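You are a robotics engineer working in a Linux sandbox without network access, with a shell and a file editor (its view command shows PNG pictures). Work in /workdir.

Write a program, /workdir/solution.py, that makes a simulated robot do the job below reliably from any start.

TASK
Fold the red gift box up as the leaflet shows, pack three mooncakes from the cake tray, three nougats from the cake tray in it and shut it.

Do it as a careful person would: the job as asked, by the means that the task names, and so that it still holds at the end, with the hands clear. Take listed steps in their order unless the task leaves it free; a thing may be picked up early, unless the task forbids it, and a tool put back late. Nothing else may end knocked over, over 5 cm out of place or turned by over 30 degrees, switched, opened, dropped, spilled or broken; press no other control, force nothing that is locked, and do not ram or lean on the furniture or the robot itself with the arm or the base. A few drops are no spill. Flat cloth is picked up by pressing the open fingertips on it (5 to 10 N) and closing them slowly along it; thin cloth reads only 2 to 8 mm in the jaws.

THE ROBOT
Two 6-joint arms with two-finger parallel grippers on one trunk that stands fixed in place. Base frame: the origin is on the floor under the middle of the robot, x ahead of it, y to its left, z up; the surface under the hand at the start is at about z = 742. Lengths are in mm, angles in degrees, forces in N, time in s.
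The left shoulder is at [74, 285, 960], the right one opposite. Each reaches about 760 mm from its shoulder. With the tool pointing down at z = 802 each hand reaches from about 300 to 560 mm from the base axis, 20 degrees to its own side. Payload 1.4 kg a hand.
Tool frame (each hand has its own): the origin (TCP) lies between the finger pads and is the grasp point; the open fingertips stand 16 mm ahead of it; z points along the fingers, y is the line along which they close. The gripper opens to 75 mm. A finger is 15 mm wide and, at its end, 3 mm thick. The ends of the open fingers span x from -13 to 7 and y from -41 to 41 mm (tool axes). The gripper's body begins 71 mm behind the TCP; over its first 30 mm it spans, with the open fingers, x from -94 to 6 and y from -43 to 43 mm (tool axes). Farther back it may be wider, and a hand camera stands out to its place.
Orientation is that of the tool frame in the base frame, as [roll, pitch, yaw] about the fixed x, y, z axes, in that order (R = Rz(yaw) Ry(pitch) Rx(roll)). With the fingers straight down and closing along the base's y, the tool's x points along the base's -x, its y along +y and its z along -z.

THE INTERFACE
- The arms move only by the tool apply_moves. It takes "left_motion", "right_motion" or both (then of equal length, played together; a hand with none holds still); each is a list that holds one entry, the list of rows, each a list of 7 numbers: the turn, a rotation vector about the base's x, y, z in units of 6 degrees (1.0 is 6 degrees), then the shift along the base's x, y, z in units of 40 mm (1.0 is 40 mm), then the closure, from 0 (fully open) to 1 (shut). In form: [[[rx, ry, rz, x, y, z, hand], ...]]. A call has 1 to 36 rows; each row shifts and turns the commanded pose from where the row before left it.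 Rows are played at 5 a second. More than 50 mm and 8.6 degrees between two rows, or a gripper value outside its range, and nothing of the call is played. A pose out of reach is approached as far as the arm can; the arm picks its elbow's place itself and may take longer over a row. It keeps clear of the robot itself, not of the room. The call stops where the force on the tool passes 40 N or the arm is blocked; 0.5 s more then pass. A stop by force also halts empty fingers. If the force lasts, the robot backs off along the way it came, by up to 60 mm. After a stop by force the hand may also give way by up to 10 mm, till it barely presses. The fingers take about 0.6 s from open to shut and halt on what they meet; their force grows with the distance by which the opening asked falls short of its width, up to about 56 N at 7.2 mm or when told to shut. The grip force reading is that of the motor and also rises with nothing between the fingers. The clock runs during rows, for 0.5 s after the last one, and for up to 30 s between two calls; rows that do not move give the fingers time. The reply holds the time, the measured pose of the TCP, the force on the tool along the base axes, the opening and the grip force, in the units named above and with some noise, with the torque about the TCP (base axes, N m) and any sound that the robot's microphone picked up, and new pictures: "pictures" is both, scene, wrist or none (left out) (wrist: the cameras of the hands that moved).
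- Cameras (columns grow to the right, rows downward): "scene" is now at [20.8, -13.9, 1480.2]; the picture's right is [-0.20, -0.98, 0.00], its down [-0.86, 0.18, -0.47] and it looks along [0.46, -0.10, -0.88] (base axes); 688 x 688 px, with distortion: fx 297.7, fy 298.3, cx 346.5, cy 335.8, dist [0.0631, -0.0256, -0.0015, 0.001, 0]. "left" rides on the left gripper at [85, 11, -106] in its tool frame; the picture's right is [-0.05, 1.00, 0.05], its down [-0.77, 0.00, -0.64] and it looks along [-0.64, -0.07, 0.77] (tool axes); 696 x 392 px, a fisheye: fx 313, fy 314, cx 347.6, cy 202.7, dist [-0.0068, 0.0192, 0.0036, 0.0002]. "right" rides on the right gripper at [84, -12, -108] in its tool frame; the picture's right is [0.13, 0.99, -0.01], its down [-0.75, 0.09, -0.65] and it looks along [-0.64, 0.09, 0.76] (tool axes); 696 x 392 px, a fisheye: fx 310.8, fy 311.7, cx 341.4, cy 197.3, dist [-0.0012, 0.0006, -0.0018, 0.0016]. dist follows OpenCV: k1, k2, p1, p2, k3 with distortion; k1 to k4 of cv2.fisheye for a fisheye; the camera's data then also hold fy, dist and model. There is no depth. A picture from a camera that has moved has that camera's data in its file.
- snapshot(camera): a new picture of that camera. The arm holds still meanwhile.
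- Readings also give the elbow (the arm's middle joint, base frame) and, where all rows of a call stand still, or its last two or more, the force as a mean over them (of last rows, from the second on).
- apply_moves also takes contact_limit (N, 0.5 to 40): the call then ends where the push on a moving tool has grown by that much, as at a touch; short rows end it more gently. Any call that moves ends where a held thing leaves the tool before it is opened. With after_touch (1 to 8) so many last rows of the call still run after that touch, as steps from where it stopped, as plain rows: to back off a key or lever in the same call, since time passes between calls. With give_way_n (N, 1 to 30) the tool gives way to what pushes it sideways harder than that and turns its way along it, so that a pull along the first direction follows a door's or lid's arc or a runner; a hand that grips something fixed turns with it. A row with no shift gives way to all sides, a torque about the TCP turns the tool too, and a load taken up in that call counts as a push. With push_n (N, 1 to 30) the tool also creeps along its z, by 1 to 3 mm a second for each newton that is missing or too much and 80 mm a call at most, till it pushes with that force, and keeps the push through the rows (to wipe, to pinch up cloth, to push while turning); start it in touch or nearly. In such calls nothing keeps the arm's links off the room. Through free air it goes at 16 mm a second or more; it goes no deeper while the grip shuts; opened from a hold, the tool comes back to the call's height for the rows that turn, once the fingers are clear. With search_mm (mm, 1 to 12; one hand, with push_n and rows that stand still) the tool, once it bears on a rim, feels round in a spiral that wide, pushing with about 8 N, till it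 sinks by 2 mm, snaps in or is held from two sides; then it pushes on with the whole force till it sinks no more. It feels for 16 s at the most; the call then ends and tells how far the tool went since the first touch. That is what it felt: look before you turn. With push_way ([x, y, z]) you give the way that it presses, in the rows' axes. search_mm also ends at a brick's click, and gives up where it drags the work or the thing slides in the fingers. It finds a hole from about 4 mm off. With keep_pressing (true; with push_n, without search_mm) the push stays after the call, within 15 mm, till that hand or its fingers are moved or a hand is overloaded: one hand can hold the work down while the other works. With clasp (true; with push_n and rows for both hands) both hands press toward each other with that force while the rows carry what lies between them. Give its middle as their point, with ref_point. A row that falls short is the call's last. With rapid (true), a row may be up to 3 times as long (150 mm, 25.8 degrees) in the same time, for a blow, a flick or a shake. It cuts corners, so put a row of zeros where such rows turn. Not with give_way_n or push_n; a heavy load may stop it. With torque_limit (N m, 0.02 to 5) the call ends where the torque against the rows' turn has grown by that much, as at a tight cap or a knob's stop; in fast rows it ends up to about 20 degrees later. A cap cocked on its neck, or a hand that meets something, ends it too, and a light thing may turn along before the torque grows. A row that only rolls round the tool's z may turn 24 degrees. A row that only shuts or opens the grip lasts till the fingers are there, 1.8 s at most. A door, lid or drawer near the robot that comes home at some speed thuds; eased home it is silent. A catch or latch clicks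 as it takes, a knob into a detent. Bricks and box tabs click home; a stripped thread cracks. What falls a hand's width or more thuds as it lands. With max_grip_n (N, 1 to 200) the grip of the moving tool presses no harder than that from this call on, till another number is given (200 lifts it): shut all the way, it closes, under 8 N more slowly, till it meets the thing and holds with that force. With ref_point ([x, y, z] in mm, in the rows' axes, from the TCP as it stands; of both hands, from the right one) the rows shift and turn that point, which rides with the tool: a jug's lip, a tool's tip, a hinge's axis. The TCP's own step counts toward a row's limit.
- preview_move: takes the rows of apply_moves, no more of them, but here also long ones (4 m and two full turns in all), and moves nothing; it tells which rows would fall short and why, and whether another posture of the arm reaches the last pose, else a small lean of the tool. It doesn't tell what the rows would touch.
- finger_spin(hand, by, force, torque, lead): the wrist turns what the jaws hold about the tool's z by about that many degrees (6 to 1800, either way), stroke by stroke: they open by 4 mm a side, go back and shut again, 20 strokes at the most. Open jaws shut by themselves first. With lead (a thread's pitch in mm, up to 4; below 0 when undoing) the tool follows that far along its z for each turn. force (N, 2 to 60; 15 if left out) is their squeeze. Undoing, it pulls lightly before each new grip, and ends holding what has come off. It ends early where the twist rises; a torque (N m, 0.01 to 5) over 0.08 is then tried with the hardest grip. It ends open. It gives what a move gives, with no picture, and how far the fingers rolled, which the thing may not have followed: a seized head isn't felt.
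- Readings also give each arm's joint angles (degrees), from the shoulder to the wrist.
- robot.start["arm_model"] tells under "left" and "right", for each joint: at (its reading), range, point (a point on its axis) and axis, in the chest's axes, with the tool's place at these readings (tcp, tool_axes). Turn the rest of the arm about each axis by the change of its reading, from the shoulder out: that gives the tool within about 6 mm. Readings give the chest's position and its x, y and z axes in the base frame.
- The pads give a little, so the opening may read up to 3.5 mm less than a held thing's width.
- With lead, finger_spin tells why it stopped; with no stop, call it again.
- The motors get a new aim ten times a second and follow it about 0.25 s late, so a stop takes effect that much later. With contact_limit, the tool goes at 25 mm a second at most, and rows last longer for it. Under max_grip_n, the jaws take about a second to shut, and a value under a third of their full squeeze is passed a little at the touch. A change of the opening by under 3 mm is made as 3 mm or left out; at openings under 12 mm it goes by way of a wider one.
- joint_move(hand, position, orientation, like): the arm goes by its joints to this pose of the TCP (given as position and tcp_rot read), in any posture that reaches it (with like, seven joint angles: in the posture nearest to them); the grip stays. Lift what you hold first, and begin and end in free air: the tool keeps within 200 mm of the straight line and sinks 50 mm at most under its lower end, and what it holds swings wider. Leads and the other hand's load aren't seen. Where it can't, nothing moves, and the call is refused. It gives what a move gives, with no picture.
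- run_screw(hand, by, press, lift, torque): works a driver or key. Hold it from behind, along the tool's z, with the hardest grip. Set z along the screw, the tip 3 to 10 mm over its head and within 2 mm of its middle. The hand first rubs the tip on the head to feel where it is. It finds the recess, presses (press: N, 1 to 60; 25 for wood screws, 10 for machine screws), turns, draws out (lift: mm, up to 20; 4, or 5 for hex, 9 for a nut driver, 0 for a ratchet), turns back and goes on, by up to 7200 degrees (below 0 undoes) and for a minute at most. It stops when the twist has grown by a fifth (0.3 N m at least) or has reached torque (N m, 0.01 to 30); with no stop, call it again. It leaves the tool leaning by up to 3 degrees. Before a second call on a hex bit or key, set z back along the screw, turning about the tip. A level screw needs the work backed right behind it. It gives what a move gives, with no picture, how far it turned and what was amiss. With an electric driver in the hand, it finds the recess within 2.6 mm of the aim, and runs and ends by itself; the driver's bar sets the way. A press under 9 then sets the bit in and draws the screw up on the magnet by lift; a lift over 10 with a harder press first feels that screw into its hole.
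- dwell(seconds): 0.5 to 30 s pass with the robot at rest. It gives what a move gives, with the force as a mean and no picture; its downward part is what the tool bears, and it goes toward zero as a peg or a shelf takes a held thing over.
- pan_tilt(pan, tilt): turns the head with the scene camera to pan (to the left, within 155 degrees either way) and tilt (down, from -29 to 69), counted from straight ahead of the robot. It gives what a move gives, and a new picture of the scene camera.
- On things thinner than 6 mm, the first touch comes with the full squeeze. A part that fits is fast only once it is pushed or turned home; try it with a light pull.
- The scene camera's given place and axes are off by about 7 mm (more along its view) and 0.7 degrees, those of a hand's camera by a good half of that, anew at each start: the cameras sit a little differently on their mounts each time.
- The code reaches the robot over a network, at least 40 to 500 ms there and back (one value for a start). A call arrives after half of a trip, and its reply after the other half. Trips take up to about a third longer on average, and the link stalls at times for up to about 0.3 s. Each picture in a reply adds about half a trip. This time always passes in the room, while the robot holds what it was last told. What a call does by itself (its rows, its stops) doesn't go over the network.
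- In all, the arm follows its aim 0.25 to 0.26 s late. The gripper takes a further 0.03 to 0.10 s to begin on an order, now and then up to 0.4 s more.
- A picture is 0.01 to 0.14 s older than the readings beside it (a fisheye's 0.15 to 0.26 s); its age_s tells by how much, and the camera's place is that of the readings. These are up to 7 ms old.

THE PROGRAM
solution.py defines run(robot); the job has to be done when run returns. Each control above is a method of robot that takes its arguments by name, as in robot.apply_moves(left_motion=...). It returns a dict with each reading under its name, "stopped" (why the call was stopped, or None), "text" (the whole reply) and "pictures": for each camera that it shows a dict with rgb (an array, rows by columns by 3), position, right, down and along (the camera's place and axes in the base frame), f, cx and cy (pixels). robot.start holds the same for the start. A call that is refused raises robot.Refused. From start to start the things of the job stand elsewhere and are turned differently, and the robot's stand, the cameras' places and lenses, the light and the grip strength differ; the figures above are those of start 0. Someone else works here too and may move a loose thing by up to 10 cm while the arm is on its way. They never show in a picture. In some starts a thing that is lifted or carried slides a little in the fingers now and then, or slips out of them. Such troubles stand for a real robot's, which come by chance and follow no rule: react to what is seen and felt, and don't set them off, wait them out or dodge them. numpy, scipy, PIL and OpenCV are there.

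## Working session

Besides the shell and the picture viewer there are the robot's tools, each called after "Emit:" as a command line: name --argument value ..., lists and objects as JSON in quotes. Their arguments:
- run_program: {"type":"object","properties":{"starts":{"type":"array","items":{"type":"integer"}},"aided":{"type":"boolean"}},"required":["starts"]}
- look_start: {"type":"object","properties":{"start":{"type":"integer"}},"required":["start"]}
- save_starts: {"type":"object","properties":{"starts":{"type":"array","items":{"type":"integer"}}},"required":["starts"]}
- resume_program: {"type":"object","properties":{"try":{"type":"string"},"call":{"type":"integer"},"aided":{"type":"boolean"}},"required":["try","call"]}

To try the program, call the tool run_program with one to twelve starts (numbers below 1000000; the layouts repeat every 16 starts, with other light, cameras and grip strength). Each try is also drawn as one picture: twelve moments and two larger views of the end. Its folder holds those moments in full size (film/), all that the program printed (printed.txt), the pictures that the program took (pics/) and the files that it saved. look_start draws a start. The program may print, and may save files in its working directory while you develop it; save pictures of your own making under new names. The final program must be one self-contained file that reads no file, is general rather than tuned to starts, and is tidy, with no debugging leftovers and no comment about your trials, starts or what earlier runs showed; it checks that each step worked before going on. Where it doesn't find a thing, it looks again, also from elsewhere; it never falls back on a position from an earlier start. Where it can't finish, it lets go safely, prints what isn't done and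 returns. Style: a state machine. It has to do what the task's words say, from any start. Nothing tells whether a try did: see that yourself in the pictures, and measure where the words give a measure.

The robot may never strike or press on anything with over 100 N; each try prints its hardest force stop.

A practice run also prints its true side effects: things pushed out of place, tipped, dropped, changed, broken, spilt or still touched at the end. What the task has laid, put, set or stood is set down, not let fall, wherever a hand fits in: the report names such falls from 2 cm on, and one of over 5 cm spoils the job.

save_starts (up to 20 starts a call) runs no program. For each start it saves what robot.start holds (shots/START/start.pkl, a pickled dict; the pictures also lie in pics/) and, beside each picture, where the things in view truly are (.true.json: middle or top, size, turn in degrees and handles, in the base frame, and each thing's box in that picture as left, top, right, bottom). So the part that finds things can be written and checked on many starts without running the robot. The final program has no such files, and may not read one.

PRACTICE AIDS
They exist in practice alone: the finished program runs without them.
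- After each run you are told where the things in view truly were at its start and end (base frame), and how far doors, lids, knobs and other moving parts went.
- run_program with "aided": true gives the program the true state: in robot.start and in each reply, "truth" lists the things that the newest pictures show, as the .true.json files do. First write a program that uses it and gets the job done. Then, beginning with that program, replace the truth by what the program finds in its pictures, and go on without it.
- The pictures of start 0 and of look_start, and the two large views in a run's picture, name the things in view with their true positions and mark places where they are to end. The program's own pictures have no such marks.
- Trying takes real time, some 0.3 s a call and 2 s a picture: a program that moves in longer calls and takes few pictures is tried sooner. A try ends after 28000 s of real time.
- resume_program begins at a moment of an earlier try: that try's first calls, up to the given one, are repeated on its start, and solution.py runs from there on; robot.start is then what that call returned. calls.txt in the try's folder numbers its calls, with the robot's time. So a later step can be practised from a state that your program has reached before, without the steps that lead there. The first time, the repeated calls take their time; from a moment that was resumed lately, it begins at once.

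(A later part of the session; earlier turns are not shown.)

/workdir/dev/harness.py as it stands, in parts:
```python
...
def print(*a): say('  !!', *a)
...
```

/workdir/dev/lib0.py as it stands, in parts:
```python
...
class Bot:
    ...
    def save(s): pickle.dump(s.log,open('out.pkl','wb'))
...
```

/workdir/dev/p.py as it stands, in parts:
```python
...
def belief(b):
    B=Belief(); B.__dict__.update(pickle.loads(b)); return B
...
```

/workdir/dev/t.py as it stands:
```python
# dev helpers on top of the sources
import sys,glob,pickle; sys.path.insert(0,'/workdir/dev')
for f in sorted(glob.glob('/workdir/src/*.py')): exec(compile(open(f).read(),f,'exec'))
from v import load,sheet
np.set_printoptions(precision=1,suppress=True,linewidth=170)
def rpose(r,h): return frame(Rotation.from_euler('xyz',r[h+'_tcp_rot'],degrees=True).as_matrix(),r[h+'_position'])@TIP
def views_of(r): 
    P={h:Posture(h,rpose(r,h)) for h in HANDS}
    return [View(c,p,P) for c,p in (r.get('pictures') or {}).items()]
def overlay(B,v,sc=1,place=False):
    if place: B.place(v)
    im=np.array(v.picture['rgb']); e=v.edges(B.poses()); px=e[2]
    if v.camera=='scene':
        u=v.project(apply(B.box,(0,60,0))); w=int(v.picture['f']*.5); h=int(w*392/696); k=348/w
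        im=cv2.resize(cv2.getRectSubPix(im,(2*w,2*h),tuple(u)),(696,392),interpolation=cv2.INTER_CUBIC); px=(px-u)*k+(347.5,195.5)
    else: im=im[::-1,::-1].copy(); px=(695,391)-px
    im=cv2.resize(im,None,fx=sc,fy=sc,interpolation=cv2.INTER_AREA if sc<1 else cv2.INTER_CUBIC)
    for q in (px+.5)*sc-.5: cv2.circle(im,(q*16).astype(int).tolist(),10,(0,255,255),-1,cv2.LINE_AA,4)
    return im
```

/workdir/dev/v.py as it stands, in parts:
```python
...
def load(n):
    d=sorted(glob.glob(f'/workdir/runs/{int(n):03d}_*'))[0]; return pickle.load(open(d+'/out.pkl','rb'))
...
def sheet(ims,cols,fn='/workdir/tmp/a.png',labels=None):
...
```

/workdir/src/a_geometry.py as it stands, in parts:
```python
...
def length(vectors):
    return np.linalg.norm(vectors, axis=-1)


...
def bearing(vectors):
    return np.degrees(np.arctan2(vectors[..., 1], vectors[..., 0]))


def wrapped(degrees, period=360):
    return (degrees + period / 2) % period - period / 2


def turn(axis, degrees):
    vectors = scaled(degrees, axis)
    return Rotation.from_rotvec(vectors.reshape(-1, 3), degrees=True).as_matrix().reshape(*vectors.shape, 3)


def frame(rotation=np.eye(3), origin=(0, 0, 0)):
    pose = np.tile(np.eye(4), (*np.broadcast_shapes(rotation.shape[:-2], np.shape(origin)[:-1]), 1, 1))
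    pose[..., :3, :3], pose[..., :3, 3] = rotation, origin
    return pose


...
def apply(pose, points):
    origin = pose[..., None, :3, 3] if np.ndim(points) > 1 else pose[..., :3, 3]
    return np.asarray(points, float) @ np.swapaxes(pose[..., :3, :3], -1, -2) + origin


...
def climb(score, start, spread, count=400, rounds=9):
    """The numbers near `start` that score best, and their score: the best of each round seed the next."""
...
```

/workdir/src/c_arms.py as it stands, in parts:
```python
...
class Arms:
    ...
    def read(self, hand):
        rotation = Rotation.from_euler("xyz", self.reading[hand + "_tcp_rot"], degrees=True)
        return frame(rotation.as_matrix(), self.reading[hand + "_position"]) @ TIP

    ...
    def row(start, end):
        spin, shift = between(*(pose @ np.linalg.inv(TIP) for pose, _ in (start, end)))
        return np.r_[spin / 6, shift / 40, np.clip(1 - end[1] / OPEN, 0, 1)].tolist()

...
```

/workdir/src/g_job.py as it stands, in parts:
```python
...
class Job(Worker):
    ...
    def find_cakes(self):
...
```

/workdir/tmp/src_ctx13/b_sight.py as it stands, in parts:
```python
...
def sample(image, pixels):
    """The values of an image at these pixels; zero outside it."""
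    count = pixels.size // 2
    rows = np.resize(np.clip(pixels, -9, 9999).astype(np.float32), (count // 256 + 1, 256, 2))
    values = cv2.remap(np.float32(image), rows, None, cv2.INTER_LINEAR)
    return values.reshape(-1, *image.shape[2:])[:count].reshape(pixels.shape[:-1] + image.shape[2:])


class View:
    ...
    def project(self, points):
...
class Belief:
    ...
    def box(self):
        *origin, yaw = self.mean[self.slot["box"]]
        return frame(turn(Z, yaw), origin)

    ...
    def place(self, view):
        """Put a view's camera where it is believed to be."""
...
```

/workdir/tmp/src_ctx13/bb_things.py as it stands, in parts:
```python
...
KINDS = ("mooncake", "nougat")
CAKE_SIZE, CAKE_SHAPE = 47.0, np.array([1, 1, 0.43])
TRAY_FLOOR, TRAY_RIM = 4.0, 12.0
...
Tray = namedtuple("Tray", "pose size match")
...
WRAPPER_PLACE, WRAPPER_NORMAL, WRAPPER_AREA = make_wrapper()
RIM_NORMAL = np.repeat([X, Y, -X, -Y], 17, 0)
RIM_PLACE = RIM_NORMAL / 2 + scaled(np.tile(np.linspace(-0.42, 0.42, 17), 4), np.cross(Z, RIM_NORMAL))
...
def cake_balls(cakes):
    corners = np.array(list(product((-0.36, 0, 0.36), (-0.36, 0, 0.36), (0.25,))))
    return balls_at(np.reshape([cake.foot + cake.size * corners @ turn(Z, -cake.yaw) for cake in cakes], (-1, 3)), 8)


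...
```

```bash
cd /workdir && for s in 59 72 65; do echo "--- $s"; grep -E "^   tray|ct=|^== (find tray|clear tray|clear box|return tray|find cakes)|!!" runs/101_start$s/log.txt | sed -E 's/ [lr]\[[^]]*\] F\([^)]*\) w[0-9]+//g' | cut -c1-110; done
```

```text
--- 59
   tray (458,-79,133)(212,287) 0.63 e(5,-8) mmmnnn
== find tray @30 t=65 cpu=5
   tray (457,-84,133)(200,277) 0.38 e(4,-13) mmmnnn
   tray (450,-92,132)(186,272) 0.36 e(-3,-21) mmmnnn
#38 ct=(453,-71,755,-47,0)
#39 ct=(453,-72,755,-48,0)
   tray (403,-353,132)(186,272) 0.36 e(-50,-281) mn
  !! clear tray: the tray is not in sight
== clear tray @44 t=104 cpu=11
   tray (461,-77,132)(199,294) 0.45 e(8,-5) mmmnnn
   tray (449,-85,133)(195,273) 0.36 e(-4,-13) mmmnnn
#65 ct=(453,-75,755,-47,0)
#66 ct=(450,-352,756,-47,1)
#67 ct=(450,-352,755,-47,0)
   tray (443,-366,135)(211,282) 0.48 e(-7,-14) mmmnnn
== clear tray @70 t=160 cpu=17
   tray (450,-360,133)(212,288) 0.55 e(-0,-8) mmmnnn
== find cakes @559 t=1321 cpu=176
#572 ct=(450,-353,755,-47,0)
   tray (455,-355,134)(212,294) 0.59 e(5,-2) 
== clear box @739 t=1636 cpu=187
   tray (451,-359,133)(212,288) 0.55 e(1,-6) 
== clear box @742 t=1646 cpu=188
   tray (443,-361,133)(204,282) 0.62 e(-7,-8) 
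   tray (435,-420,43)(185,275) 0.39 e(-15,-67) mm
  !! return tray: the tray is not where it was
== return tray @746 t=1658 cpu=191
   tray (443,-416,42)(209,289) 0.37 e(-7,-63) mm
   tray (492,-536,5)(204,255) 0.34 e(42,-183) mmm
  !! return tray: the tray is not where it was
== return tray @758 t=1685 cpu=195
   tray (484,-553,94)(194,244) 0.46 e(34,-200) m
   tray (582,-642,94)(192,251) 0.56 e(132,-289) 
  !! return tray: the tray is not where it was
== return tray @770 t=1714 cpu=198
   tray (650,-537,5)(196,286) 0.32 e(200,-184) mmm
   tray (678,-523,95)(198,289) 0.41 e(228,-170) m
  !! return tray: the tray is not where it was
== return tray @782 t=1742 cpu=201
   tray (670,-522,95)(190,283) 0.42 e(220,-169) m
   tray (674,-528,94)(201,254) 0.44 e(224,-175) m
#805 ct=(374,-215,755,-4,0)
#806 ct=(369,-211,755,-1,0)
   tray (375,-205,-2)(195,289) 0.44 e(6,6) 
== return tray @810 t=1802 cpu=206
   tray (364,-214,-1)(192,285) 0.76 e(-5,-3) 
   tray (368,-212,-2)(208,279) 0.56 e(-1,-1) 
#821 ct=(366,-212,755,-2,0)
#822 ct=(460,-80,757,-1,1)
#823 ct=(459,-79,755,-1,0)
   tray (460,-82,-1)(204,280) 0.69 e(1,-3) 
== return tray @826 t=1836 cpu=210
  !! Not done: return tray, check lid
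--- 72
#16 ct=(370,-18,747,-58,0)
   tray (361,-16,122)(210,276) 0.54 e(-9,2) mmmnnn
== find tray @30 t=63 cpu=5
   tray (363,-27,122)(209,274) 0.66 e(-7,-9) mmmnnn
   tray (355,-28,123)(206,258) 0.47 e(-15,-10) mmmnnn
#43 ct=(371,-20,747,-58,0)
#44 ct=(399,-315,748,-59,0)
#45 ct=(399,-315,747,-59,0)
   tray (382,-312,121)(204,271) 0.37 e(-17,3) mmmnnn
== clear tray @48 t=104 cpu=11
   tray (398,-307,123)(212,277) 0.63 e(-1,8) mmmnnn
== find cakes @503 t=1162 cpu=211
   tray (399,-309,123)(212,277) 0.58 e(0,6) 
== clear box @678 t=1454 cpu=223
   tray (397,-306,123)(212,277) 0.57 e(-2,9) 
== clear box @681 t=1464 cpu=224
   tray (391,-310,122)(202,275) 0.45 e(-8,5) m
   tray (391,-310,122)(202,275) 0.45 e(-8,5) mm
  !! return tray: the tray is not in sight
== return tray @685 t=1475 cpu=227
   tray (395,-310,121)(210,275) 0.25 e(-4,5) mm
   tray (414,-349,32)(208,287) 0.31 e(15,-34) mmm
  !! return tray: the tray is not where it was
== return tray @697 t=1500 cpu=231
   tray (393,-311,121)(212,274) 0.47 e(-6,4) m
   tray (433,-302,33)(209,245) 0.26 e(34,13) mm
  !! return tray: the tray is not where it was
== return tray @709 t=1528 cpu=234
   tray (394,-306,123)(202,273) 0.46 e(-5,9) m
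   tray (434,-325,34)(212,260) 0.38 e(35,-10) mm
  !! return tray: the tray is not where it was
== return tray @721 t=1553 cpu=238
   tray (394,-307,123)(202,272) 0.41 e(-5,8) m
   tray (400,-331,123)(181,267) 0.57 e(1,-16) 
  !! return tray: the tray is not where it was
== return tray @733 t=1579 cpu=241
   tray (394,-310,122)(212,276) 0.62 e(-5,5) 
   tray (389,-369,34)(203,288) 0.42 e(-10,-54) mm
  !! return tray: the tray is not where it was
== return tray @745 t=1605 cpu=244
  !! Not done: return tray, check lid
--- 65
#16 ct=(517,-118,749,-49,0)
   tray (505,-111,131)(198,294) 0.49 e(-12,7) mmmnnn
== find tray @30 t=70 cpu=5
   tray (514,-134,133)(206,290) 0.37 e(-3,-16) mmmnnn
   tray (509,-134,130)(202,285) 0.51 e(-8,-16) mmmnnn
#44 ct=(518,-119,749,-49,0)
#45 ct=(486,-365,749,-50,0)
   tray (460,-367,132)(177,278) 0.37 e(-26,-2) mmmnnn
== clear tray @49 t=113 cpu=10
   tray (475,-360,130)(212,293) 0.38 e(-11,5) mmmnnn
== find cakes @597 t=1388 cpu=124
   tray (476,-359,131)(212,294) 0.43 e(-10,6) 
== clear box @777 t=1715 cpu=135
   tray (476,-355,130)(212,294) 0.43 e(-10,10) 
== clear box @780 t=1726 cpu=137
   tray (477,-363,131)(206,286) 0.59 e(-9,2) 
   tray (481,-371,131)(207,285) 0.36 e(-5,-6) mm
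#792 ct=(487,-368,749,-50,0)
#793 ct=(530,-144,751,-50,1)
#794 ct=(530,-144,749,-50,0)
   tray (525,-148,131)(204,289) 0.62 e(-5,-4) m
== return tray @797 t=1764 cpu=141
   tray (537,-159,131)(172,286) 0.59 e(7,-15) 
   tray (533,-128,132)(212,248) 0.38 e(3,16) m
  !! return tray: the tray is not where it was
== return tray @801 t=1774 cpu=144
   tray (536,-160,132)(168,287) 0.52 e(6,-16) 
   tray (536,-160,132)(168,287) 0.52 e(6,-16) mmmm
  !! return tray: the tray is not in sight
== return tray @813 t=1802 cpu=147
   tray (539,-162,132)(168,285) 0.55 e(9,-18) 
   tray (539,-162,132)(168,285) 0.55 e(9,-18) mmm
  !! return tray: the tray is not in sight
== return tray @825 t=1830 cpu=150
   tray (525,-146,131)(203,284) 0.53 e(-5,-2) 
== return tray @835 t=1853 cpu=152
```

```bash
cd /workdir && python dev/p.py 101.59 743-746 -s 0.7 && cp tmp/a.png tmp/a1.png && python dev/p.py 101.72 682-685 -s 0.7 && cp tmp/a.png tmp/a2.png && python dev/p.py 101.65 798-801 -s 0.7 && python - <<'E'
from PIL import Image
ims=[Image.open(f'/workdir/tmp/{n}.png') for n in ('a1','a2','a')]
W=max(i.width for i in ims); H=sum(i.height for i in ims)
o=Image.new('RGB',(W,H)); y=0
for i in ims: o.paste(i,(0,y)); y+=i.height
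o.save('/workdir/tmp/a.png'); print(o.size)
E
sed -n 1,75p src/b_sight.py
```

```text
(974, 822)
# ---------------------------------------------------------------- seeing

TABLE_HEIGHT = 742.0
Marks = namedtuple("Marks", "panel points outward face backed cut")


def table_grid(height, step):
    x, y = np.meshgrid(np.arange(100, 950, step), np.arange(-700, 900, step), indexing="ij")
    return np.stack([x, y, np.full(x.shape, height)], -1)


def disc(radius):
    return cv2.getStructuringElement(cv2.MORPH_ELLIPSE, (2 * radius + 1,) * 2)


def sample(image, pixels):
    """The values of an image at these pixels; zero outside it."""
    count = pixels.size // 2
    rows = np.resize(np.clip(pixels, -9, 9999).astype(np.float32), (count // 256 + 1, 256, 2))
    values = cv2.remap(np.float32(image), rows, None, cv2.INTER_LINEAR)
    return values.reshape(-1, *image.shape[2:])[:count].reshape(pixels.shape[:-1] + image.shape[2:])


class View:
    """One picture, with the postures in which the arms were read."""

    def __init__(self, camera, picture, postures):
        self.camera, self.picture, self.postures = camera, picture, postures
        axes = Rotation.from_matrix(np.column_stack([picture[key] for key in ("right", "down", "along")]))
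        self.pose = self.given = frame(axes.as_matrix(), picture["position"])
        rgb = cv2.GaussianBlur(np.asarray(picture["rgb"], np.float32), (0, 0), 0.7)
        table = sample(rgb, self.project(table_grid(TABLE_HEIGHT, 10)[20:60, 25:130]))
        white = np.median(np.r_[table[table.min(2) > np.maximum(0.68 * table.max(2), 90)], [(128, 128, 128)] * 20], 0)
        self.rgb = rgb * np.float32(white.mean() / white)
        red, green, blue = np.moveaxis(self.rgb, -1, 0)
        self.redness = (red - green) / (red + green + 30)
        self.colours = {  # mooncakes are wrapped in yellow and nougats in green
            "mooncake": (np.minimum(red, green) - blue - np.maximum(0.7 * red - green, 0)) / (np.maximum(red, green) + 20),
            "nougat": (1.5 * green - red - 0.5 * blue) / (green + 20) * (green > 1.12 * red),
        }
        dark = ((self.rgb.max(2) < 100) & (red - green < 22)).astype(np.uint8)
        hidden = cv2.dilate(cv2.erode(dark, disc(2 if camera == "scene" else 4)), disc(4 if camera == "scene" else 8))
        if camera == "scene":
            for posture in postures.values():
                for point in np.concatenate([np.linspace(*posture.points[i:i + 2], 12) for i in (1, 2)]):
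                    radius = 55 * picture["f"] / ((point - self.pose[:3, 3]) @ self.pose[:3, 2])
                    centre = np.clip(self.project(point + 25 * Z), -999, 1999)
                    cv2.circle(hidden, centre.astype(int).tolist(), int(abs(radius)), 1, -1)
            deck = [(x, y, DECK_TOP) for x in (0, DECK_FRONT + 25) for y in (-450, 0, 450)]
            cv2.fillConvexPoly(hidden, cv2.convexHull(self.project(np.array(deck)).astype(np.int32)), 1)
        self.clear = 1 - hidden.astype(np.float32)
        cakes = cv2.erode(np.uint8(np.maximum(*self.colours.values()) > 0.3), disc(1))
        self.bare = self.clear * (1 - cv2.dilate(cakes, disc(3 if camera == "scene" else 12)))
        self.card = np.clip((self.redness - 0.16) * 15, -1, 1) * self.bare

    def project(self, points):
        x, y, z = np.moveaxis((points - self.pose[:3, 3]) @ self.pose[:3, :3], -1, 0)
        lens = self.picture
        k = lens["dist"]
        if lens["model"] == "fisheye":
            radius = np.hypot(x, y) + 1e-9
            angle = np.minimum(np.arctan2(radius, z), 1.6)
            scale = angle * np.polyval([*k[::-1], 1], angle ** 2) / radius
            u, v = x * scale, y * scale
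        else:
            x, y = x / z, y / z
            square = np.minimum(x * x + y * y, 3)
            scale = np.polyval([k[4], k[1], k[0], 1], square)
            u = x * scale + 2 * k[2] * x * y + k[3] * (square + 2 * x * x)
            v = y * scale + 2 * k[3] * x * y + k[2] * (square + 2 * y * y)
        return np.stack([lens["cx"] + lens["f"] * u, lens["cy"] + lens["fy"] * v], -1)

    def hide(self, points):
        """Disregard the thing on which these points lie."""
        for image in (self.clear, *self.colours.values()):
```

View /workdir/tmp/a.png

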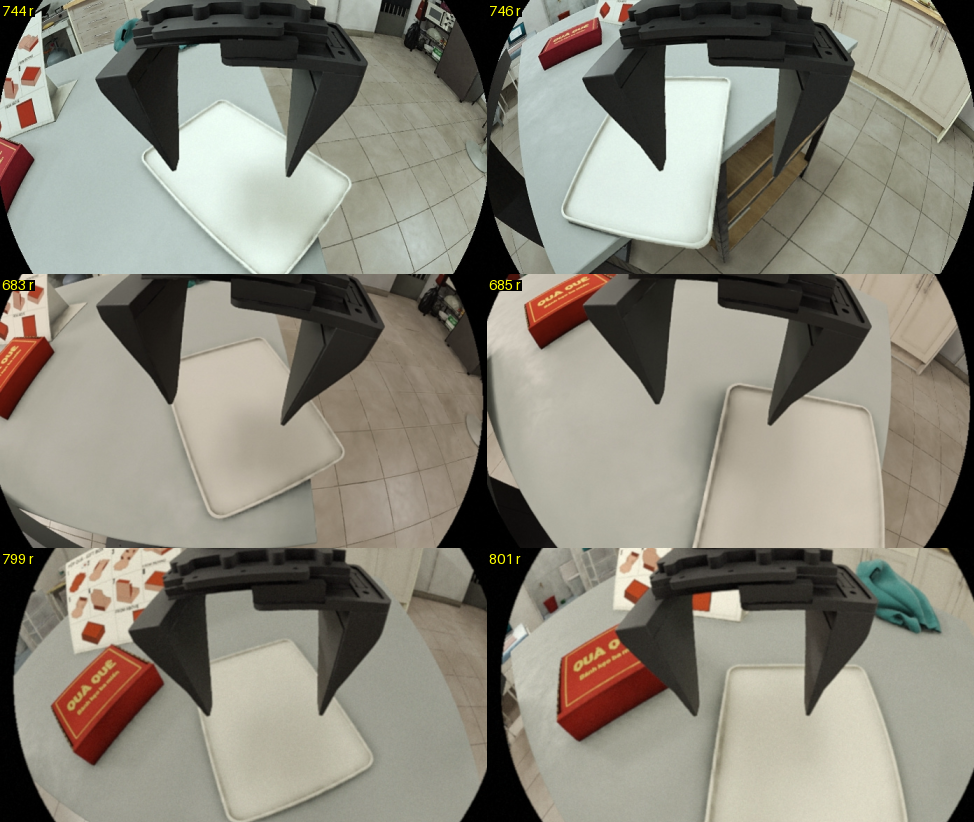

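```bash
cd /workdir && cat dev/t.py | head -60; grep -n "def climb" -A22 src/a_geometry.py; ls runs | grep -E "^(098|099|100|101)" | tr '\n' ' '; grep -n "def rim_grips" -B12 -A40 src/e_ways.py
```

```text
# dev helpers on top of the sources
import sys,glob,pickle; sys.path.insert(0,'/workdir/dev')
for f in sorted(glob.glob('/workdir/src/*.py')): exec(compile(open(f).read(),f,'exec'))
from v import load,sheet
np.set_printoptions(precision=1,suppress=True,linewidth=170)
def rpose(r,h): return frame(Rotation.from_euler('xyz',r[h+'_tcp_rot'],degrees=True).as_matrix(),r[h+'_position'])@TIP
def views_of(r): 
    P={h:Posture(h,rpose(r,h)) for h in HANDS}
    return [View(c,p,P) for c,p in (r.get('pictures') or {}).items()]
def overlay(B,v,sc=1,place=False):
    if place: B.place(v)
    im=np.array(v.picture['rgb']); e=v.edges(B.poses()); px=e[2]
    if v.camera=='scene':
        u=v.project(apply(B.box,(0,60,0))); w=int(v.picture['f']*.5); h=int(w*392/696); k=348/w
        im=cv2.resize(cv2.getRectSubPix(im,(2*w,2*h),tuple(u)),(696,392),interpolation=cv2.INTER_CUBIC); px=(px-u)*k+(347.5,195.5)
    else: im=im[::-1,::-1].copy(); px=(695,391)-px
    im=cv2.resize(im,None,fx=sc,fy=sc,interpolation=cv2.INTER_AREA if sc<1 else cv2.INTER_CUBIC)
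    for q in (px+.5)*sc-.5: cv2.circle(im,(q*16).astype(int).tolist(),10,(0,255,255),-1,cv2.LINE_AA,4)
    return im
104:def climb(score, start, spread, count=400, rounds=9):
105-    """The numbers near `start` that score best, and their score: the best of each round seed the next."""
106-    random, spread = np.random.default_rng(0), np.asarray(spread, float)
107-    trials = start + spread * random.uniform(-1, 1, (3 * count, len(start)))
108-    for number in range(rounds):
109-        scores = score(trials)
110-        best = trials[np.argsort(-scores)[:count // 16]]
111-        steps = spread * 0.25 * 0.65 ** number * random.normal(size=(count, len(start)))
112-        trials = np.r_[best, np.clip(random.choice(best, count) + steps, start - spread, start + spread)]
113-    return best[0], scores.max()
114-
115-
116-# ---------------------------------------------------------------- the arms
117-
118-HANDS = {"left": 1, "right": -1}
119-FOOT = {hand: np.array([60.0, 300 * side, 960]) for hand, side in HANDS.items()}
120-DECK_FRONT, DECK_TOP = 150, 895
121-TIP = frame(origin=(2, 0, 16))
122-OPEN = 75.0
123-JOINT_RANGE = np.array([[-148, 173], [-88, 118], [14, 175], [-88, 88], [2, 178], [-118, 118]])
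124-JOINT_STIFFNESS = np.array([310, 310, 310, 9.4, 9.4, 9.4]) * 1000 * np.pi / 180  # N mm per degree
125-
126-
098_start33 098_start41 098_start42 099_start33 100_start48 100_start49 100_start50 100_start51 100_start54 100_start55 100_start56 100_start57 100_start60 100_start61 100_start62 100_start66 101_start50 101_start52 101_start53 101_start57 101_start58 101_start59 101_start61 101_start63 101_start65 101_start66 101_start72 101_start77 221-    """Reaching all the places of the cakes."""
222-    goals = [at_cake(cell(kind, x), 180 * (box[0, 0] < 0), 70, 0) for kind in KINDS for x in (-55, 55)]
223-    return Work(Ways([Way(0, None, goals + [raised(goal, -62) for goal in goals])], hands=[hand]))
224-
225-
226-# ---------------------------------------------------------------- what a hand does at the tray
227-
228-def on_rim(tray, number, yaw, pitch):
229-    point = RIM_PLACE[number] * tray.size - 3 * RIM_NORMAL[number] + (TRAY_FLOOR + 1) * Z
230-    return Goal(tray.pose @ frame(attitude(bearing(RIM_NORMAL[number]) + yaw, pitch), point), 34)
231-
232-
233:def rim_grips(tray, shift):
234-    """The ways to move the tray by its rim; it swings least when drawn in line with its middle."""
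235-    for grip in product(range(len(RIM_PLACE)), (90, -90), (0, 15, 30)):
236-        start = on_rim(tray, *grip)
237-        lever = start.pose[:3, 3] - tray.pose[:3, 3]
238-        cost = 0.3 * abs(np.cross(lever, unit(shift))[2]) + 10 * (lever @ shift < 0) + 0.3 * grip[2]
239-        yield Way(cost, grip, [start._replace(pose=shifted(start.pose, share * shift)) for share in (0, 0.5, 1)])
240-
241-
242-def parking(tray, cakes, box, hand, room):
243-    """The nearest place for the tray that leaves room for folding and keeps its cakes within reach."""
244-    middle, rim = tray.pose[:3, 3], rim_balls(tray)[::2]
245-    shifts = np.array(list(product(range(-200, 161, 10), range(0, 361, 10), [0]))) * (1, HANDS[hand], 1)
246-    points, needed = rim[:, :3] + shifts[:, None], LID_ROOM if box[1, 1] * HANDS[hand] > 0 else FRONT_ROOM
247-    costs = (0.3 * length(shifts) + np.maximum(needed - (HANDS[hand] * points[..., 1]).min(1), 0)
248-             + np.maximum(abs(length((middle + shifts - FOOT[hand])[:, :2]) - 380) - 50, 0))
249-    footing = np.minimum(inset(room.table, points).min(1) + 50, inset(room.table, cake_balls(cakes)[:, :3] + shifts[:, None]).min(1, initial=99))
250-    for number in np.argsort(costs):
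251-        gaps = gap(balls_at(rim[:, :3] + np.linspace(0, shifts[number], 8)[:, None], 5), room.obstacles)
252-        if gaps.min() > min(gaps[0] - 4, 10) and footing[number] > 0:
253-            return middle + shifts[number]
254-    return middle
255-
256-
257-def probes(foot):
258-    """The ways to come down on a cake with shut fingertips, however it lies."""
259-    return [Way(lean, None, [Goal(frame(tilt @ attitude(yaw), foot + height * Z), 0, -3 * Z) for height in (55, 25)])
260-            for (lean, tilt), yaw in product(LEANS, range(0, 360, 45))]
261-
262-
263-def cake_grips(cakes, kinds, tray, box, hand):
264-    """The ways to take a cake of these kinds, the cheaper the more room the fingers have; one astray in the box comes first."""
265-    for cake in (cake for cake in cakes if cake.kind in kinds):
266-        around = np.r_[rim_balls(tray), cake_balls([known for known in cakes if known is not cake])]
267-        for yaw in cake.yaw + np.arange(0, 360, 90):
268-            goals = [at_cake(cake.foot, yaw, height, cake.size + 15) for height in (2, 50)]
269-            room = gap(hand_balls(*goals[0][:2])[:2], around)
270-            cost = 2 * max(15 - room, 0) + 0.05 * abs(wrapped(yaw - azimuth(hand, cake.foot)))
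271-            yield Way(cost + 100 * (length(cake.foot - box[:3, 3]) > 110), (cake, yaw), goals)
272-
```

```bash
cd /workdir && cat > dev/trayset.py <<'E'
exec(open('/workdir/dev/t.py').read())
import re
out=[]
for d in sorted(glob.glob('runs/09[3-8]_start*')+glob.glob('runs/10[01]_start*')):
    try: L=pickle.load(open(d+'/out2.pkl','rb'))
    except Exception: continue
    marks=[(int(m[2]),m[1]) for m in re.finditer(r'^== (.*?) @(\d+)',open(d+'/log.txt').read(),re.M)]
    for k,e in enumerate(L):
        st=next((s for n,s in marks if n>=e['n']),'')
        if st not in ('find tray','clear tray','find cakes','clear box','return tray') or e['name']!='snapshot': continue
        (c,p),=e['r']['pictures'].items(); t=e['T'].get('cake tray')
        if not t or c=='left': continue
        away=length(np.array(e['r']['right_position'])[:2]-(130,-620))<80
        if c=='scene' and not away: continue
        if c=='right' and (L[k-1]['name']=='snapshot' or length(np.array(e['r']['right_position'])[:2]-t['centre'][:2])>230): continue
        cakes=[x for x in e['r'].get('truth') or [] if x['name'] in KINDS]
        out.append(dict(tag='%s.%s#%d'%(d[5:8],d.split('start')[1],e['n']),state=st,r={kk:v for kk,v in e['r'].items() if kk.endswith(('position','tcp_rot','pictures'))},B=e['B'],tray=t,cakes=cakes,cam=c))
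pickle.dump(out,open('tmp/trayset.pkl','wb'))
print(len(out),Counter((o['state'],o['cam']) for o in out))
S={o['tag'].split('#')[0].split('.')[1]:o['tray']['size'] for o in out}; print(S); print(out[0]['tray'])
E
python dev/trayset.py
```

```text
551 Counter({('clear tray', 'right'): 191, ('return tray', 'right'): 147, ('find cakes', 'scene'): 90, ('find tray', 'scene'): 61, ('clear box', 'scene'): 55, ('find cakes', 'right'): 5, ('clear box', 'right'): 2})
{'1': [203.0, 286.0, 12.0], '10': [194.0, 273.0, 12.0], '12': [201.0, 277.0, 12.0], '13': [176.0, 284.0, 12.0], '14': [197.0, 286.0, 11.0], '4': [195.0, 292.0, 13.0], '5': [198.0, 260.0, 11.0], '8': [203.0, 271.0, 12.0], '0': [203.0, 254.0, 13.0], '2': [176.0, 251.0, 13.0], '3': [198.0, 255.0, 12.0], '6': [183.0, 282.0, 13.0], '7': [182.0, 277.0, 13.0], '32': [203.0, 254.0, 13.0], '33': [203.0, 286.0, 12.0], '36': [195.0, 292.0, 13.0], '37': [198.0, 260.0, 11.0], '40': [203.0, 271.0, 12.0], '41': [198.0, 263.0, 12.0], '42': [190.0, 270.0, 12.0], '43': [190.0, 280.0, 12.0], '44': [201.0, 277.0, 12.0], '45': [176.0, 284.0, 12.0], '46': [197.0, 286.0, 11.0], '47': [191.0, 255.0, 11.0], '48': [203.0, 254.0, 13.0], '49': [203.0, 286.0, 12.0], '50': [176.0, 251.0, 13.0], '51': [198.0, 255.0, 12.0], '54': [183.0, 282.0, 13.0], '55': [182.0, 277.0, 13.0], '56': [203.0, 271.0, 12.0], '57': [198.0, 263.0, 12.0], '60': [201.0, 277.0, 12.0], '61': [176.0, 284.0, 12.0], '62': [197.0, 286.0, 11.0], '66': [176.0, 251.0, 13.0], '52': [195.0, 292.0, 13.0], '53': [198.0, 260.0, 11.0], '58': [194.0, 273.0, 12.0], '59': [190.0, 280.0, 12.0], '63': [191.0, 255.0, 11.0], '65': [203.0, 286.0, 12.0], '72': [203.0, 271.0, 12.0], '77': [176.0, 284.0, 12.0]}
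{'name': 'cake tray', 'centre': [517.0, -118.0, 749.0], 'size': [203.0, 286.0, 12.0], 'yaw': -49.0, 'tilt': 0, 'foot_top_z': [743.0, 755.0]}
```

```bash
cd /workdir && cat > dev/tr.py <<'E'
exec(open('/workdir/dev/p.py').read().split("if __name__")[0])
D=pickle.load(open('tmp/trayset.pkl','rb'))
def view(o):
    r=dict(o['r']); r['pictures']={c:dict(p,rgb=cv2.imdecode(p['rgb'],1)) for c,p in r['pictures'].items()}
    B=belief(o['B']); v,=views_of(r); return B,B.place(v)
def true(o):
    t=o['tray']; return Tray(frame(turn(Z,t['yaw']),(*t['centre'][:2],t['foot_top_z'][0])),np.r_[t['size'][:2],0],1)
E
cat > tmp/x.py <<'E'
exec(open('/workdir/dev/tr.py').read())
R=[o for o in D if o['cam']=='right']; rng=np.random.default_rng(1); ims=[];lab=[]
for o in [R[i] for i in rng.choice(len(R),9,replace=False)]+[o for o in D if o['cam']=='scene'][5::70]:
    B,v=view(o); T=true(o)
    x,y=np.meshgrid(np.arange(-140,140,.8),np.arange(-185,185,.8),indexing='ij')
    g=apply(T.pose,np.stack([x,y,0*x+12],-1).reshape(-1,3)).reshape(x.shape+(3,))
    im=sample(np.asarray(v.picture['rgb']),v.project(g)); m=np.median(im[100:250,100:350])
    im=np.clip((im/m-1)*330+170,0,255).astype(np.uint8)
    for sx,sy in product((1,-1),(1,-1)): cv2.circle(im,(int((sy*T.size[1]/2+185)/.8),int((sx*T.size[0]/2+140)/.8)),2,(255,0,0),-1)
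    ims.append(im);lab.append(o['tag'])
sheet(ims,4,labels=lab)
E
python tmp/x.py
```

```text
(no output)
```

View /workdir/tmp/a.png

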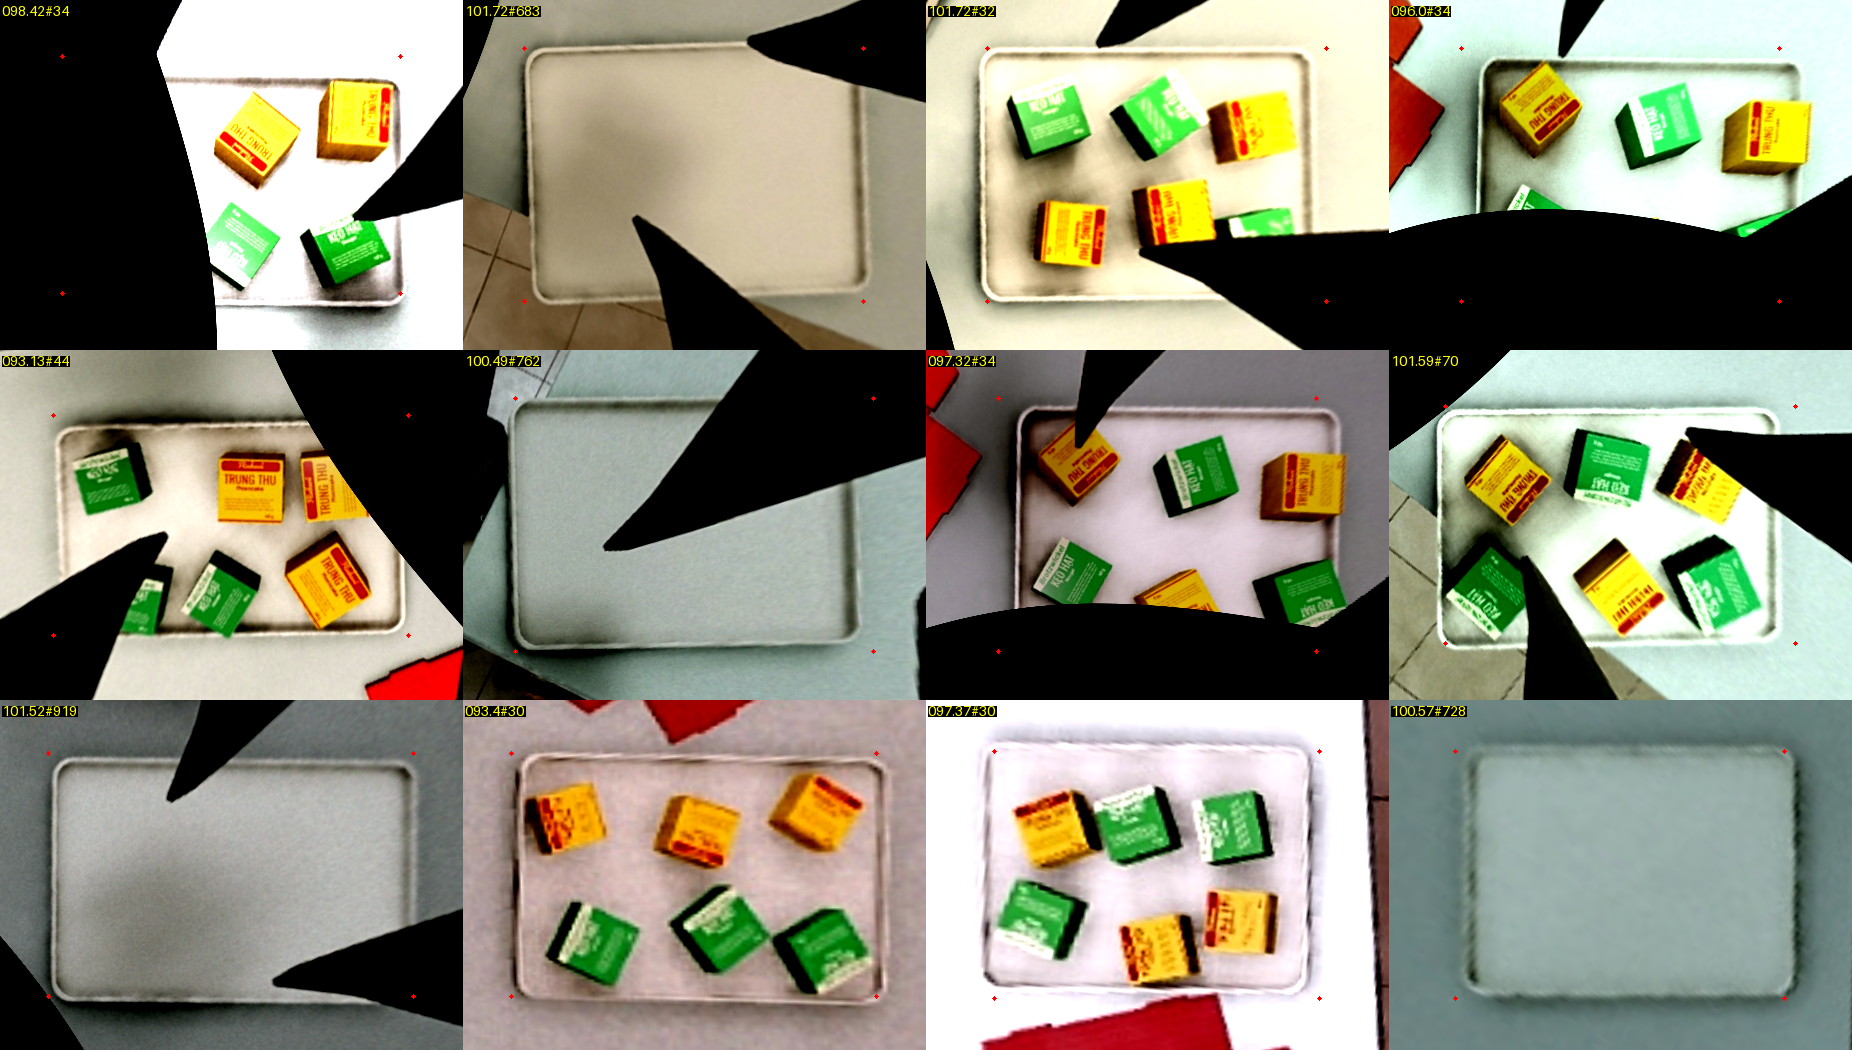

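```bash
cd /workdir && cat > tmp/x.py <<'E'
exec(open('/workdir/dev/tr.py').read())
def make(kind):
  def fit_tray(view, middle, cakes, spread, size=(190,268), ds=(22,26), yaws=range(0,180,20), dy=12):
    grey, free = np.log(view.rgb.mean(2) + 10), np.uint8(view.card < -0.5)
    corners = cake_balls(cakes)[:, :3]
    for pixel in view.project(corners):
        cv2.circle(free, pixel.round().astype(int).tolist(), 4, 0, -1)
    free=np.float32(free)
    def tray(trials, match=0):
        return Tray(frame(turn(Z, trials[..., 3]), trials[..., :3]), trials[..., 4:], match)
    def score(trials):
        pose, size, _ = tray(trials)
        offs={'old':((-2,6),(-11,6),(7,6)),'ridge':((-2,12),(-7,12),(3,12)),'mix':((-2,12),(-7,12),(3,12),(-16,6),(12,6))}[kind.rstrip('0123456789')]
        pixels = view.project(np.array([apply(pose, RIM_PLACE * size[:, None] + out * RIM_NORMAL + up * Z) for out,up in offs]))
        s = sample(grey, pixels); f=sample(free,pixels).min(0)
        if kind=='old': line = np.clip(s[1:] - s[0], -0.04, 0.1).mean(0)
        elif kind=='ridge1': line=np.clip(s[0]-s[1:],-0.04,0.06).mean(0)
        elif kind=='ridge2': line=np.clip(s[0]-s[1:],-0.03,0.06).min(0)*.5+np.clip(s[0]-s[1:],-0.04,0.08).mean(0)*.7
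        elif kind=='mix1': line=np.clip(s[0]-s[1:3],-0.04,0.06).mean(0)*.7+np.clip(s[3:]-s[1:3],-0.04,0.08).mean(0)*.5
        outside = (abs(apply(np.linalg.inv(pose), corners)) - size[:, None] / 2)[..., :2].max(2) + 8
        return 10 * (line*f).mean(1) - 0.002 * np.clip(outside, 0, 10).sum(1)
    fits = [climb(score, np.r_[middle, yaw, size[:2], 0], (spread, spread, 0, dy, *ds, 0)) for yaw in yaws]
    return tray(*max(fits, key=lambda fit: fit[1]))
  return fit_tray
if __name__=='__main__':
  K=['old','ridge1','ridge2','mix1']; part=int(sys.argv[1]); res=[]
  rng=np.random.default_rng(0)
  for o in D[part::6]:
    B,v=view(o); T=true(o); lev=B.box[2,3]; row={}
    m=np.r_[T.pose[:2,3]+rng.uniform(-15,15,2),lev]
    for k in K:
        t=make(k)(v,m,[],40,yaws=[bearing(T.pose[:,0])+rng.uniform(-6,6)]); row[k]=np.r_[(t.pose-T.pose)[:2,3],wrapped(bearing(t.pose[:,0])-bearing(T.pose[:,0]),180),(t.size-T.size)[:2],t.match]
    res.append((o['tag'],o['cam'],row))
  pickle.dump(res,open(f'tmp/tr{part}.pkl','wb'))
E
time (python tmp/x.py 0 & python tmp/x.py 1; wait); python - <<'E'
import pickle,numpy as np
np.set_printoptions(precision=2,suppress=True,linewidth=170)
R=pickle.load(open('/workdir/tmp/tr0.pkl','rb'))+pickle.load(open('/workdir/tmp/tr1.pkl','rb'))
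for cam in ('scene','right'):
  for k in R[0][2]:
    a=np.array([r[2][k] for r in R if r[1]==cam]); e=np.hypot(a[:,0],a[:,1])
    print(cam,k,len(a),'pos',np.percentile(e,[50,90,100]),'yaw',np.percentile(abs(a[:,2]),[50,90,100]),'size',np.median(a[:,3:5],0),np.percentile(abs(a[:,3:5]).max(1),[50,90,100]),'m',np.percentile(a[:,5],[0,10,50]))
E
```

```text
scene old 69 pos [10.89 24.8  30.79] yaw [0.66 1.58 2.4 ] size [7.86 5.8 ] [13.5  24.99 50.  ] m [0.41 0.53 0.65]
scene ridge1 69 pos [ 9.59 18.09 29.74] yaw [0.7  1.77 2.44] size [-1.37 -1.87] [11.64 19.48 37.66] m [0.15 0.18 0.24]
scene ridge2 69 pos [13.47 28.31 58.06] yaw [ 0.76  2.17 16.1 ] size [-2.   -1.61] [21.74 33.38 39.79] m [0.06 0.09 0.22]
scene mix1 69 pos [ 8.69 20.86 34.91] yaw [0.76 1.66 2.26] size [2.62 4.31] [ 9.24 17.77 44.  ] m [0.21 0.27 0.34]
right old 115 pos [13.53 24.51 52.56] yaw [0.75 1.8  5.15] size [3.51 0.13] [ 8.62 34.88 49.7 ] m [0.01 0.33 0.5 ]
right ridge1 115 pos [12.74 22.89 33.12] yaw [0.81 1.93 7.4 ] size [-2.33 -4.49] [15.62 32.27 49.36] m [0.01 0.2  0.3 ]
right ridge2 115 pos [12.17 24.57 46.45] yaw [ 0.84  1.76 11.63] size [-2.79 -6.11] [15.4  34.15 43.93] m [0.01 0.24 0.39]
right mix1 115 pos [12.23 24.01 43.24] yaw [ 0.84  1.9  10.33] size [-1.82 -4.29] [ 8.96 36.67 49.49] m [0.01 0.16 0.29]
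real	0m34.501s
user	1m3.320s
sys	0m3.097s
```

```bash
cd /workdir && cat > tmp/x.py <<'E'
exec(open('/workdir/dev/tr.py').read())
def make(kind):
  def fit_tray(view, middle, cakes, spread, size=(190,268), ds=(22,26), yaws=range(0,180,20), dy=12):
    grey, free = np.log(view.rgb.mean(2) + 10), np.uint8(view.card < -0.5)
    corners = cake_balls(cakes)[:, :3]
    for cake in cakes:
        cv2.fillConvexPoly(free, cv2.convexHull(view.project(cake.foot+1.15*cake.size*CAKE_SHAPE*WRAPPER_PLACE@turn(Z,-cake.yaw)).astype(np.int32)), 0)
    free=np.float32(free)
    def tray(trials, match=0):
        return Tray(frame(turn(Z, trials[..., 3]), trials[..., :3]), trials[..., 4:], match)
    def score(trials):
        pose, sizes, _ = tray(trials)
        offs={'old':((-2,6),(-11,6),(7,6)),'ridge':((-2,12),(-7,12),(3,12)),'mix':((-2,12),(-6.5,12),(2.5,12),(-16,6),(12,6))}[kind.rstrip('0123456789')]
        pixels = view.project(np.array([apply(pose, RIM_PLACE * sizes[:, None] + out * RIM_NORMAL + up * Z) for out,up in offs]))
        s = sample(grey, pixels); f=sample(free,pixels).min(0)
        if kind=='old': line = np.clip(s[1:] - s[0], -0.04, 0.1).mean(0)
        elif kind=='ridge1': line=np.clip(s[0]-s[1:],-0.04,0.06).mean(0)*1.5
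        elif kind=='mix1': line=np.clip(s[0]-s[1:3],-0.04,0.06).mean(0)+np.clip(s[3:]-s[1:3],-0.04,0.08).mean(0)*.7
        elif kind=='mix2':
            F=sample(free,pixels); f=F[:3].min(0)
            line=np.clip(s[0]-s[1:3],-0.04,0.06).mean(0)+(F[3:]*np.clip(s[3:]-s[1:3],-0.04,0.08)).mean(0)*.7
        outside = (abs(apply(np.linalg.inv(pose), corners)) - sizes[:, None] / 2)[..., :2].max(2) + 8
        return 10 * (line*f).mean(1) - 0.002 * np.clip(outside, 0, 10).sum(1) - 0.002*np.maximum(abs(sizes[:,:2]-size[:2])-0,0).sum(1)
    fits = [climb(score, np.r_[middle, yaw, size[:2], 0], (spread, spread, 0, dy, *ds, 0),1200) for yaw in yaws]
    return tray(*max(fits, key=lambda fit: fit[1]))
  return fit_tray
if __name__=='__main__' and len(sys.argv)>1:
  K=['old','ridge1','mix2']; part=int(sys.argv[1]); res=[]
  rng=np.random.default_rng(0)
  for i in range(part,len(D),4):
    o=D[i]
    B,v=view(o); T=true(o); lev=B.box[2,3]; row={}
    m=np.r_[T.pose[:2,3]+rng.uniform(-15,15,2),lev]; y=bearing(T.pose[:,0])+rng.uniform(-3,3); sz=T.size+rng.uniform(-8,8,3)
    cakes=[c for c in find_cakes(v,lev+TRAY_FLOOR) if (abs(apply(np.linalg.inv(T.pose),c.foot))<T.size/2)[:2].all()]
    for k in K:
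        t=make(k)(v,m,cakes,40,sz,(20,20),[y],8); row[k]=np.r_[(t.pose-T.pose)[:2,3],wrapped(bearing(t.pose[:,0])-bearing(T.pose[:,0]),180),(t.size-T.size)[:2],t.match]
    res.append((o['tag'],o['cam'],row,i))
  pickle.dump(res,open(f'tmp/tr{part}.pkl','wb'))
E
cat > tmp/y.py <<'E'
import pickle,numpy as np
np.set_printoptions(precision=2,suppress=True,linewidth=170)
R=pickle.load(open('/workdir/tmp/tr0.pkl','rb'))+pickle.load(open('/workdir/tmp/tr1.pkl','rb'))
for cam in ('scene','right'):
  for k in R[0][2]:
    a=np.array([r[2][k] for r in R if r[1]==cam]); e=np.hypot(a[:,0],a[:,1])
    print(cam,k,len(a),'pos',np.percentile(e,[50,90,100]),'yaw',np.percentile(abs(a[:,2]),[50,90,100]),'size',np.median(a[:,3:5],0),np.percentile(abs(a[:,3:5]).max(1),[50,90,100]),'m',np.percentile(a[:,5],[0,2,10,50]))
E
time (python tmp/x.py 0 & python tmp/x.py 1; wait); python tmp/y.py
```

```text
scene old 109 pos [ 8.6  14.47 25.68] yaw [0.64 1.92 2.97] size [16.99  5.32] [17.69 20.94 24.3 ] m [0.38 0.47 0.5  0.65]
scene ridge1 109 pos [ 8.27 16.01 28.73] yaw [0.68 1.9  2.64] size [-0.41  0.2 ] [ 2.15  8.87 17.94] m [0.19 0.24 0.27 0.4 ]
scene mix2 109 pos [ 8.14 15.63 24.86] yaw [0.66 1.88 2.59] size [3.08 8.52] [10.76 14.66 18.14] m [0.29 0.33 0.37 0.49]
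right old 167 pos [12.64 21.82 53.03] yaw [0.83 2.   7.87] size [2.58 1.03] [ 6.02 14.75 21.89] m [-0.    0.22  0.32  0.52]
right ridge1 167 pos [ 9.97 21.18 46.08] yaw [0.73 1.91 8.93] size [-2.1  -2.05] [ 4.07  9.72 21.46] m [0.01 0.16 0.28 0.47]
right mix2 167 pos [10.64 17.04 46.38] yaw [0.78 1.82 8.48] size [-1.75 -2.65] [ 4.26  9.61 17.64] m [0.   0.18 0.3  0.52]
real	3m8.801s
user	5m53.437s
sys	0m15.976s
```

```bash
cd /workdir && cat > tmp/z.py <<'E'
exec(open('/workdir/dev/tr.py').read())
R=pickle.load(open('/workdir/tmp/tr0.pkl','rb'))+pickle.load(open('/workdir/tmp/tr1.pkl','rb'))
def sides(a): return np.r_[a[:2],a[3:5]/2]
R.sort(key=lambda r:-max(abs(sides(r[2]['ridge1'])-sides(r[2]['mix2'])).max(),(0.25-r[2]['ridge1'][5])*100))
ims=[];lab=[]
for tag,cam,row,i in R[:12]:
    o=D[i];B,v=view(o); T=true(o)
    x,y=np.meshgrid(np.arange(-140,140,1.),np.arange(-185,185,1.),indexing='ij')
    g=apply(T.pose,np.stack([x,y,0*x+12+B.box[2,3]-T.pose[2,3]],-1).reshape(-1,3)).reshape(x.shape+(3,))
    im=sample(np.asarray(v.picture['rgb']),v.project(g)); m=np.percentile(im,80)
    im=np.clip((im/m-1)*330+190,0,255).astype(np.uint8)
    for k,c in (('ridge1',(255,0,0)),('mix2',(0,0,255))):
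        a=row[k]; P=frame(turn(Z,a[2])@T.pose[:3,:3],T.pose[:3,3]+np.r_[a[:2],0])
        for q in apply(np.linalg.inv(T.pose)@P,RIM_PLACE[::2]*(T.size+np.r_[a[3:5],0])): cv2.circle(im,(int(q[1]+185),int(q[0]+140)),1,c,-1)
    ims.append(im);lab.append(tag+cam[0]+' %.2f %.2f'%(row['ridge1'][5],row['mix2'][5]))
sheet(ims,4,labels=lab)
E
python tmp/z.py
```

```text
/workdir/tmp/z.py:11: RuntimeWarning: divide by zero encountered in divide
  im=np.clip((im/m-1)*330+190,0,255).astype(np.uint8)
/workdir/tmp/z.py:11: RuntimeWarning: invalid value encountered in divide
  im=np.clip((im/m-1)*330+190,0,255).astype(np.uint8)
/workdir/tmp/z.py:11: RuntimeWarning: invalid value encountered in cast
  im=np.clip((im/m-1)*330+190,0,255).astype(np.uint8)
```

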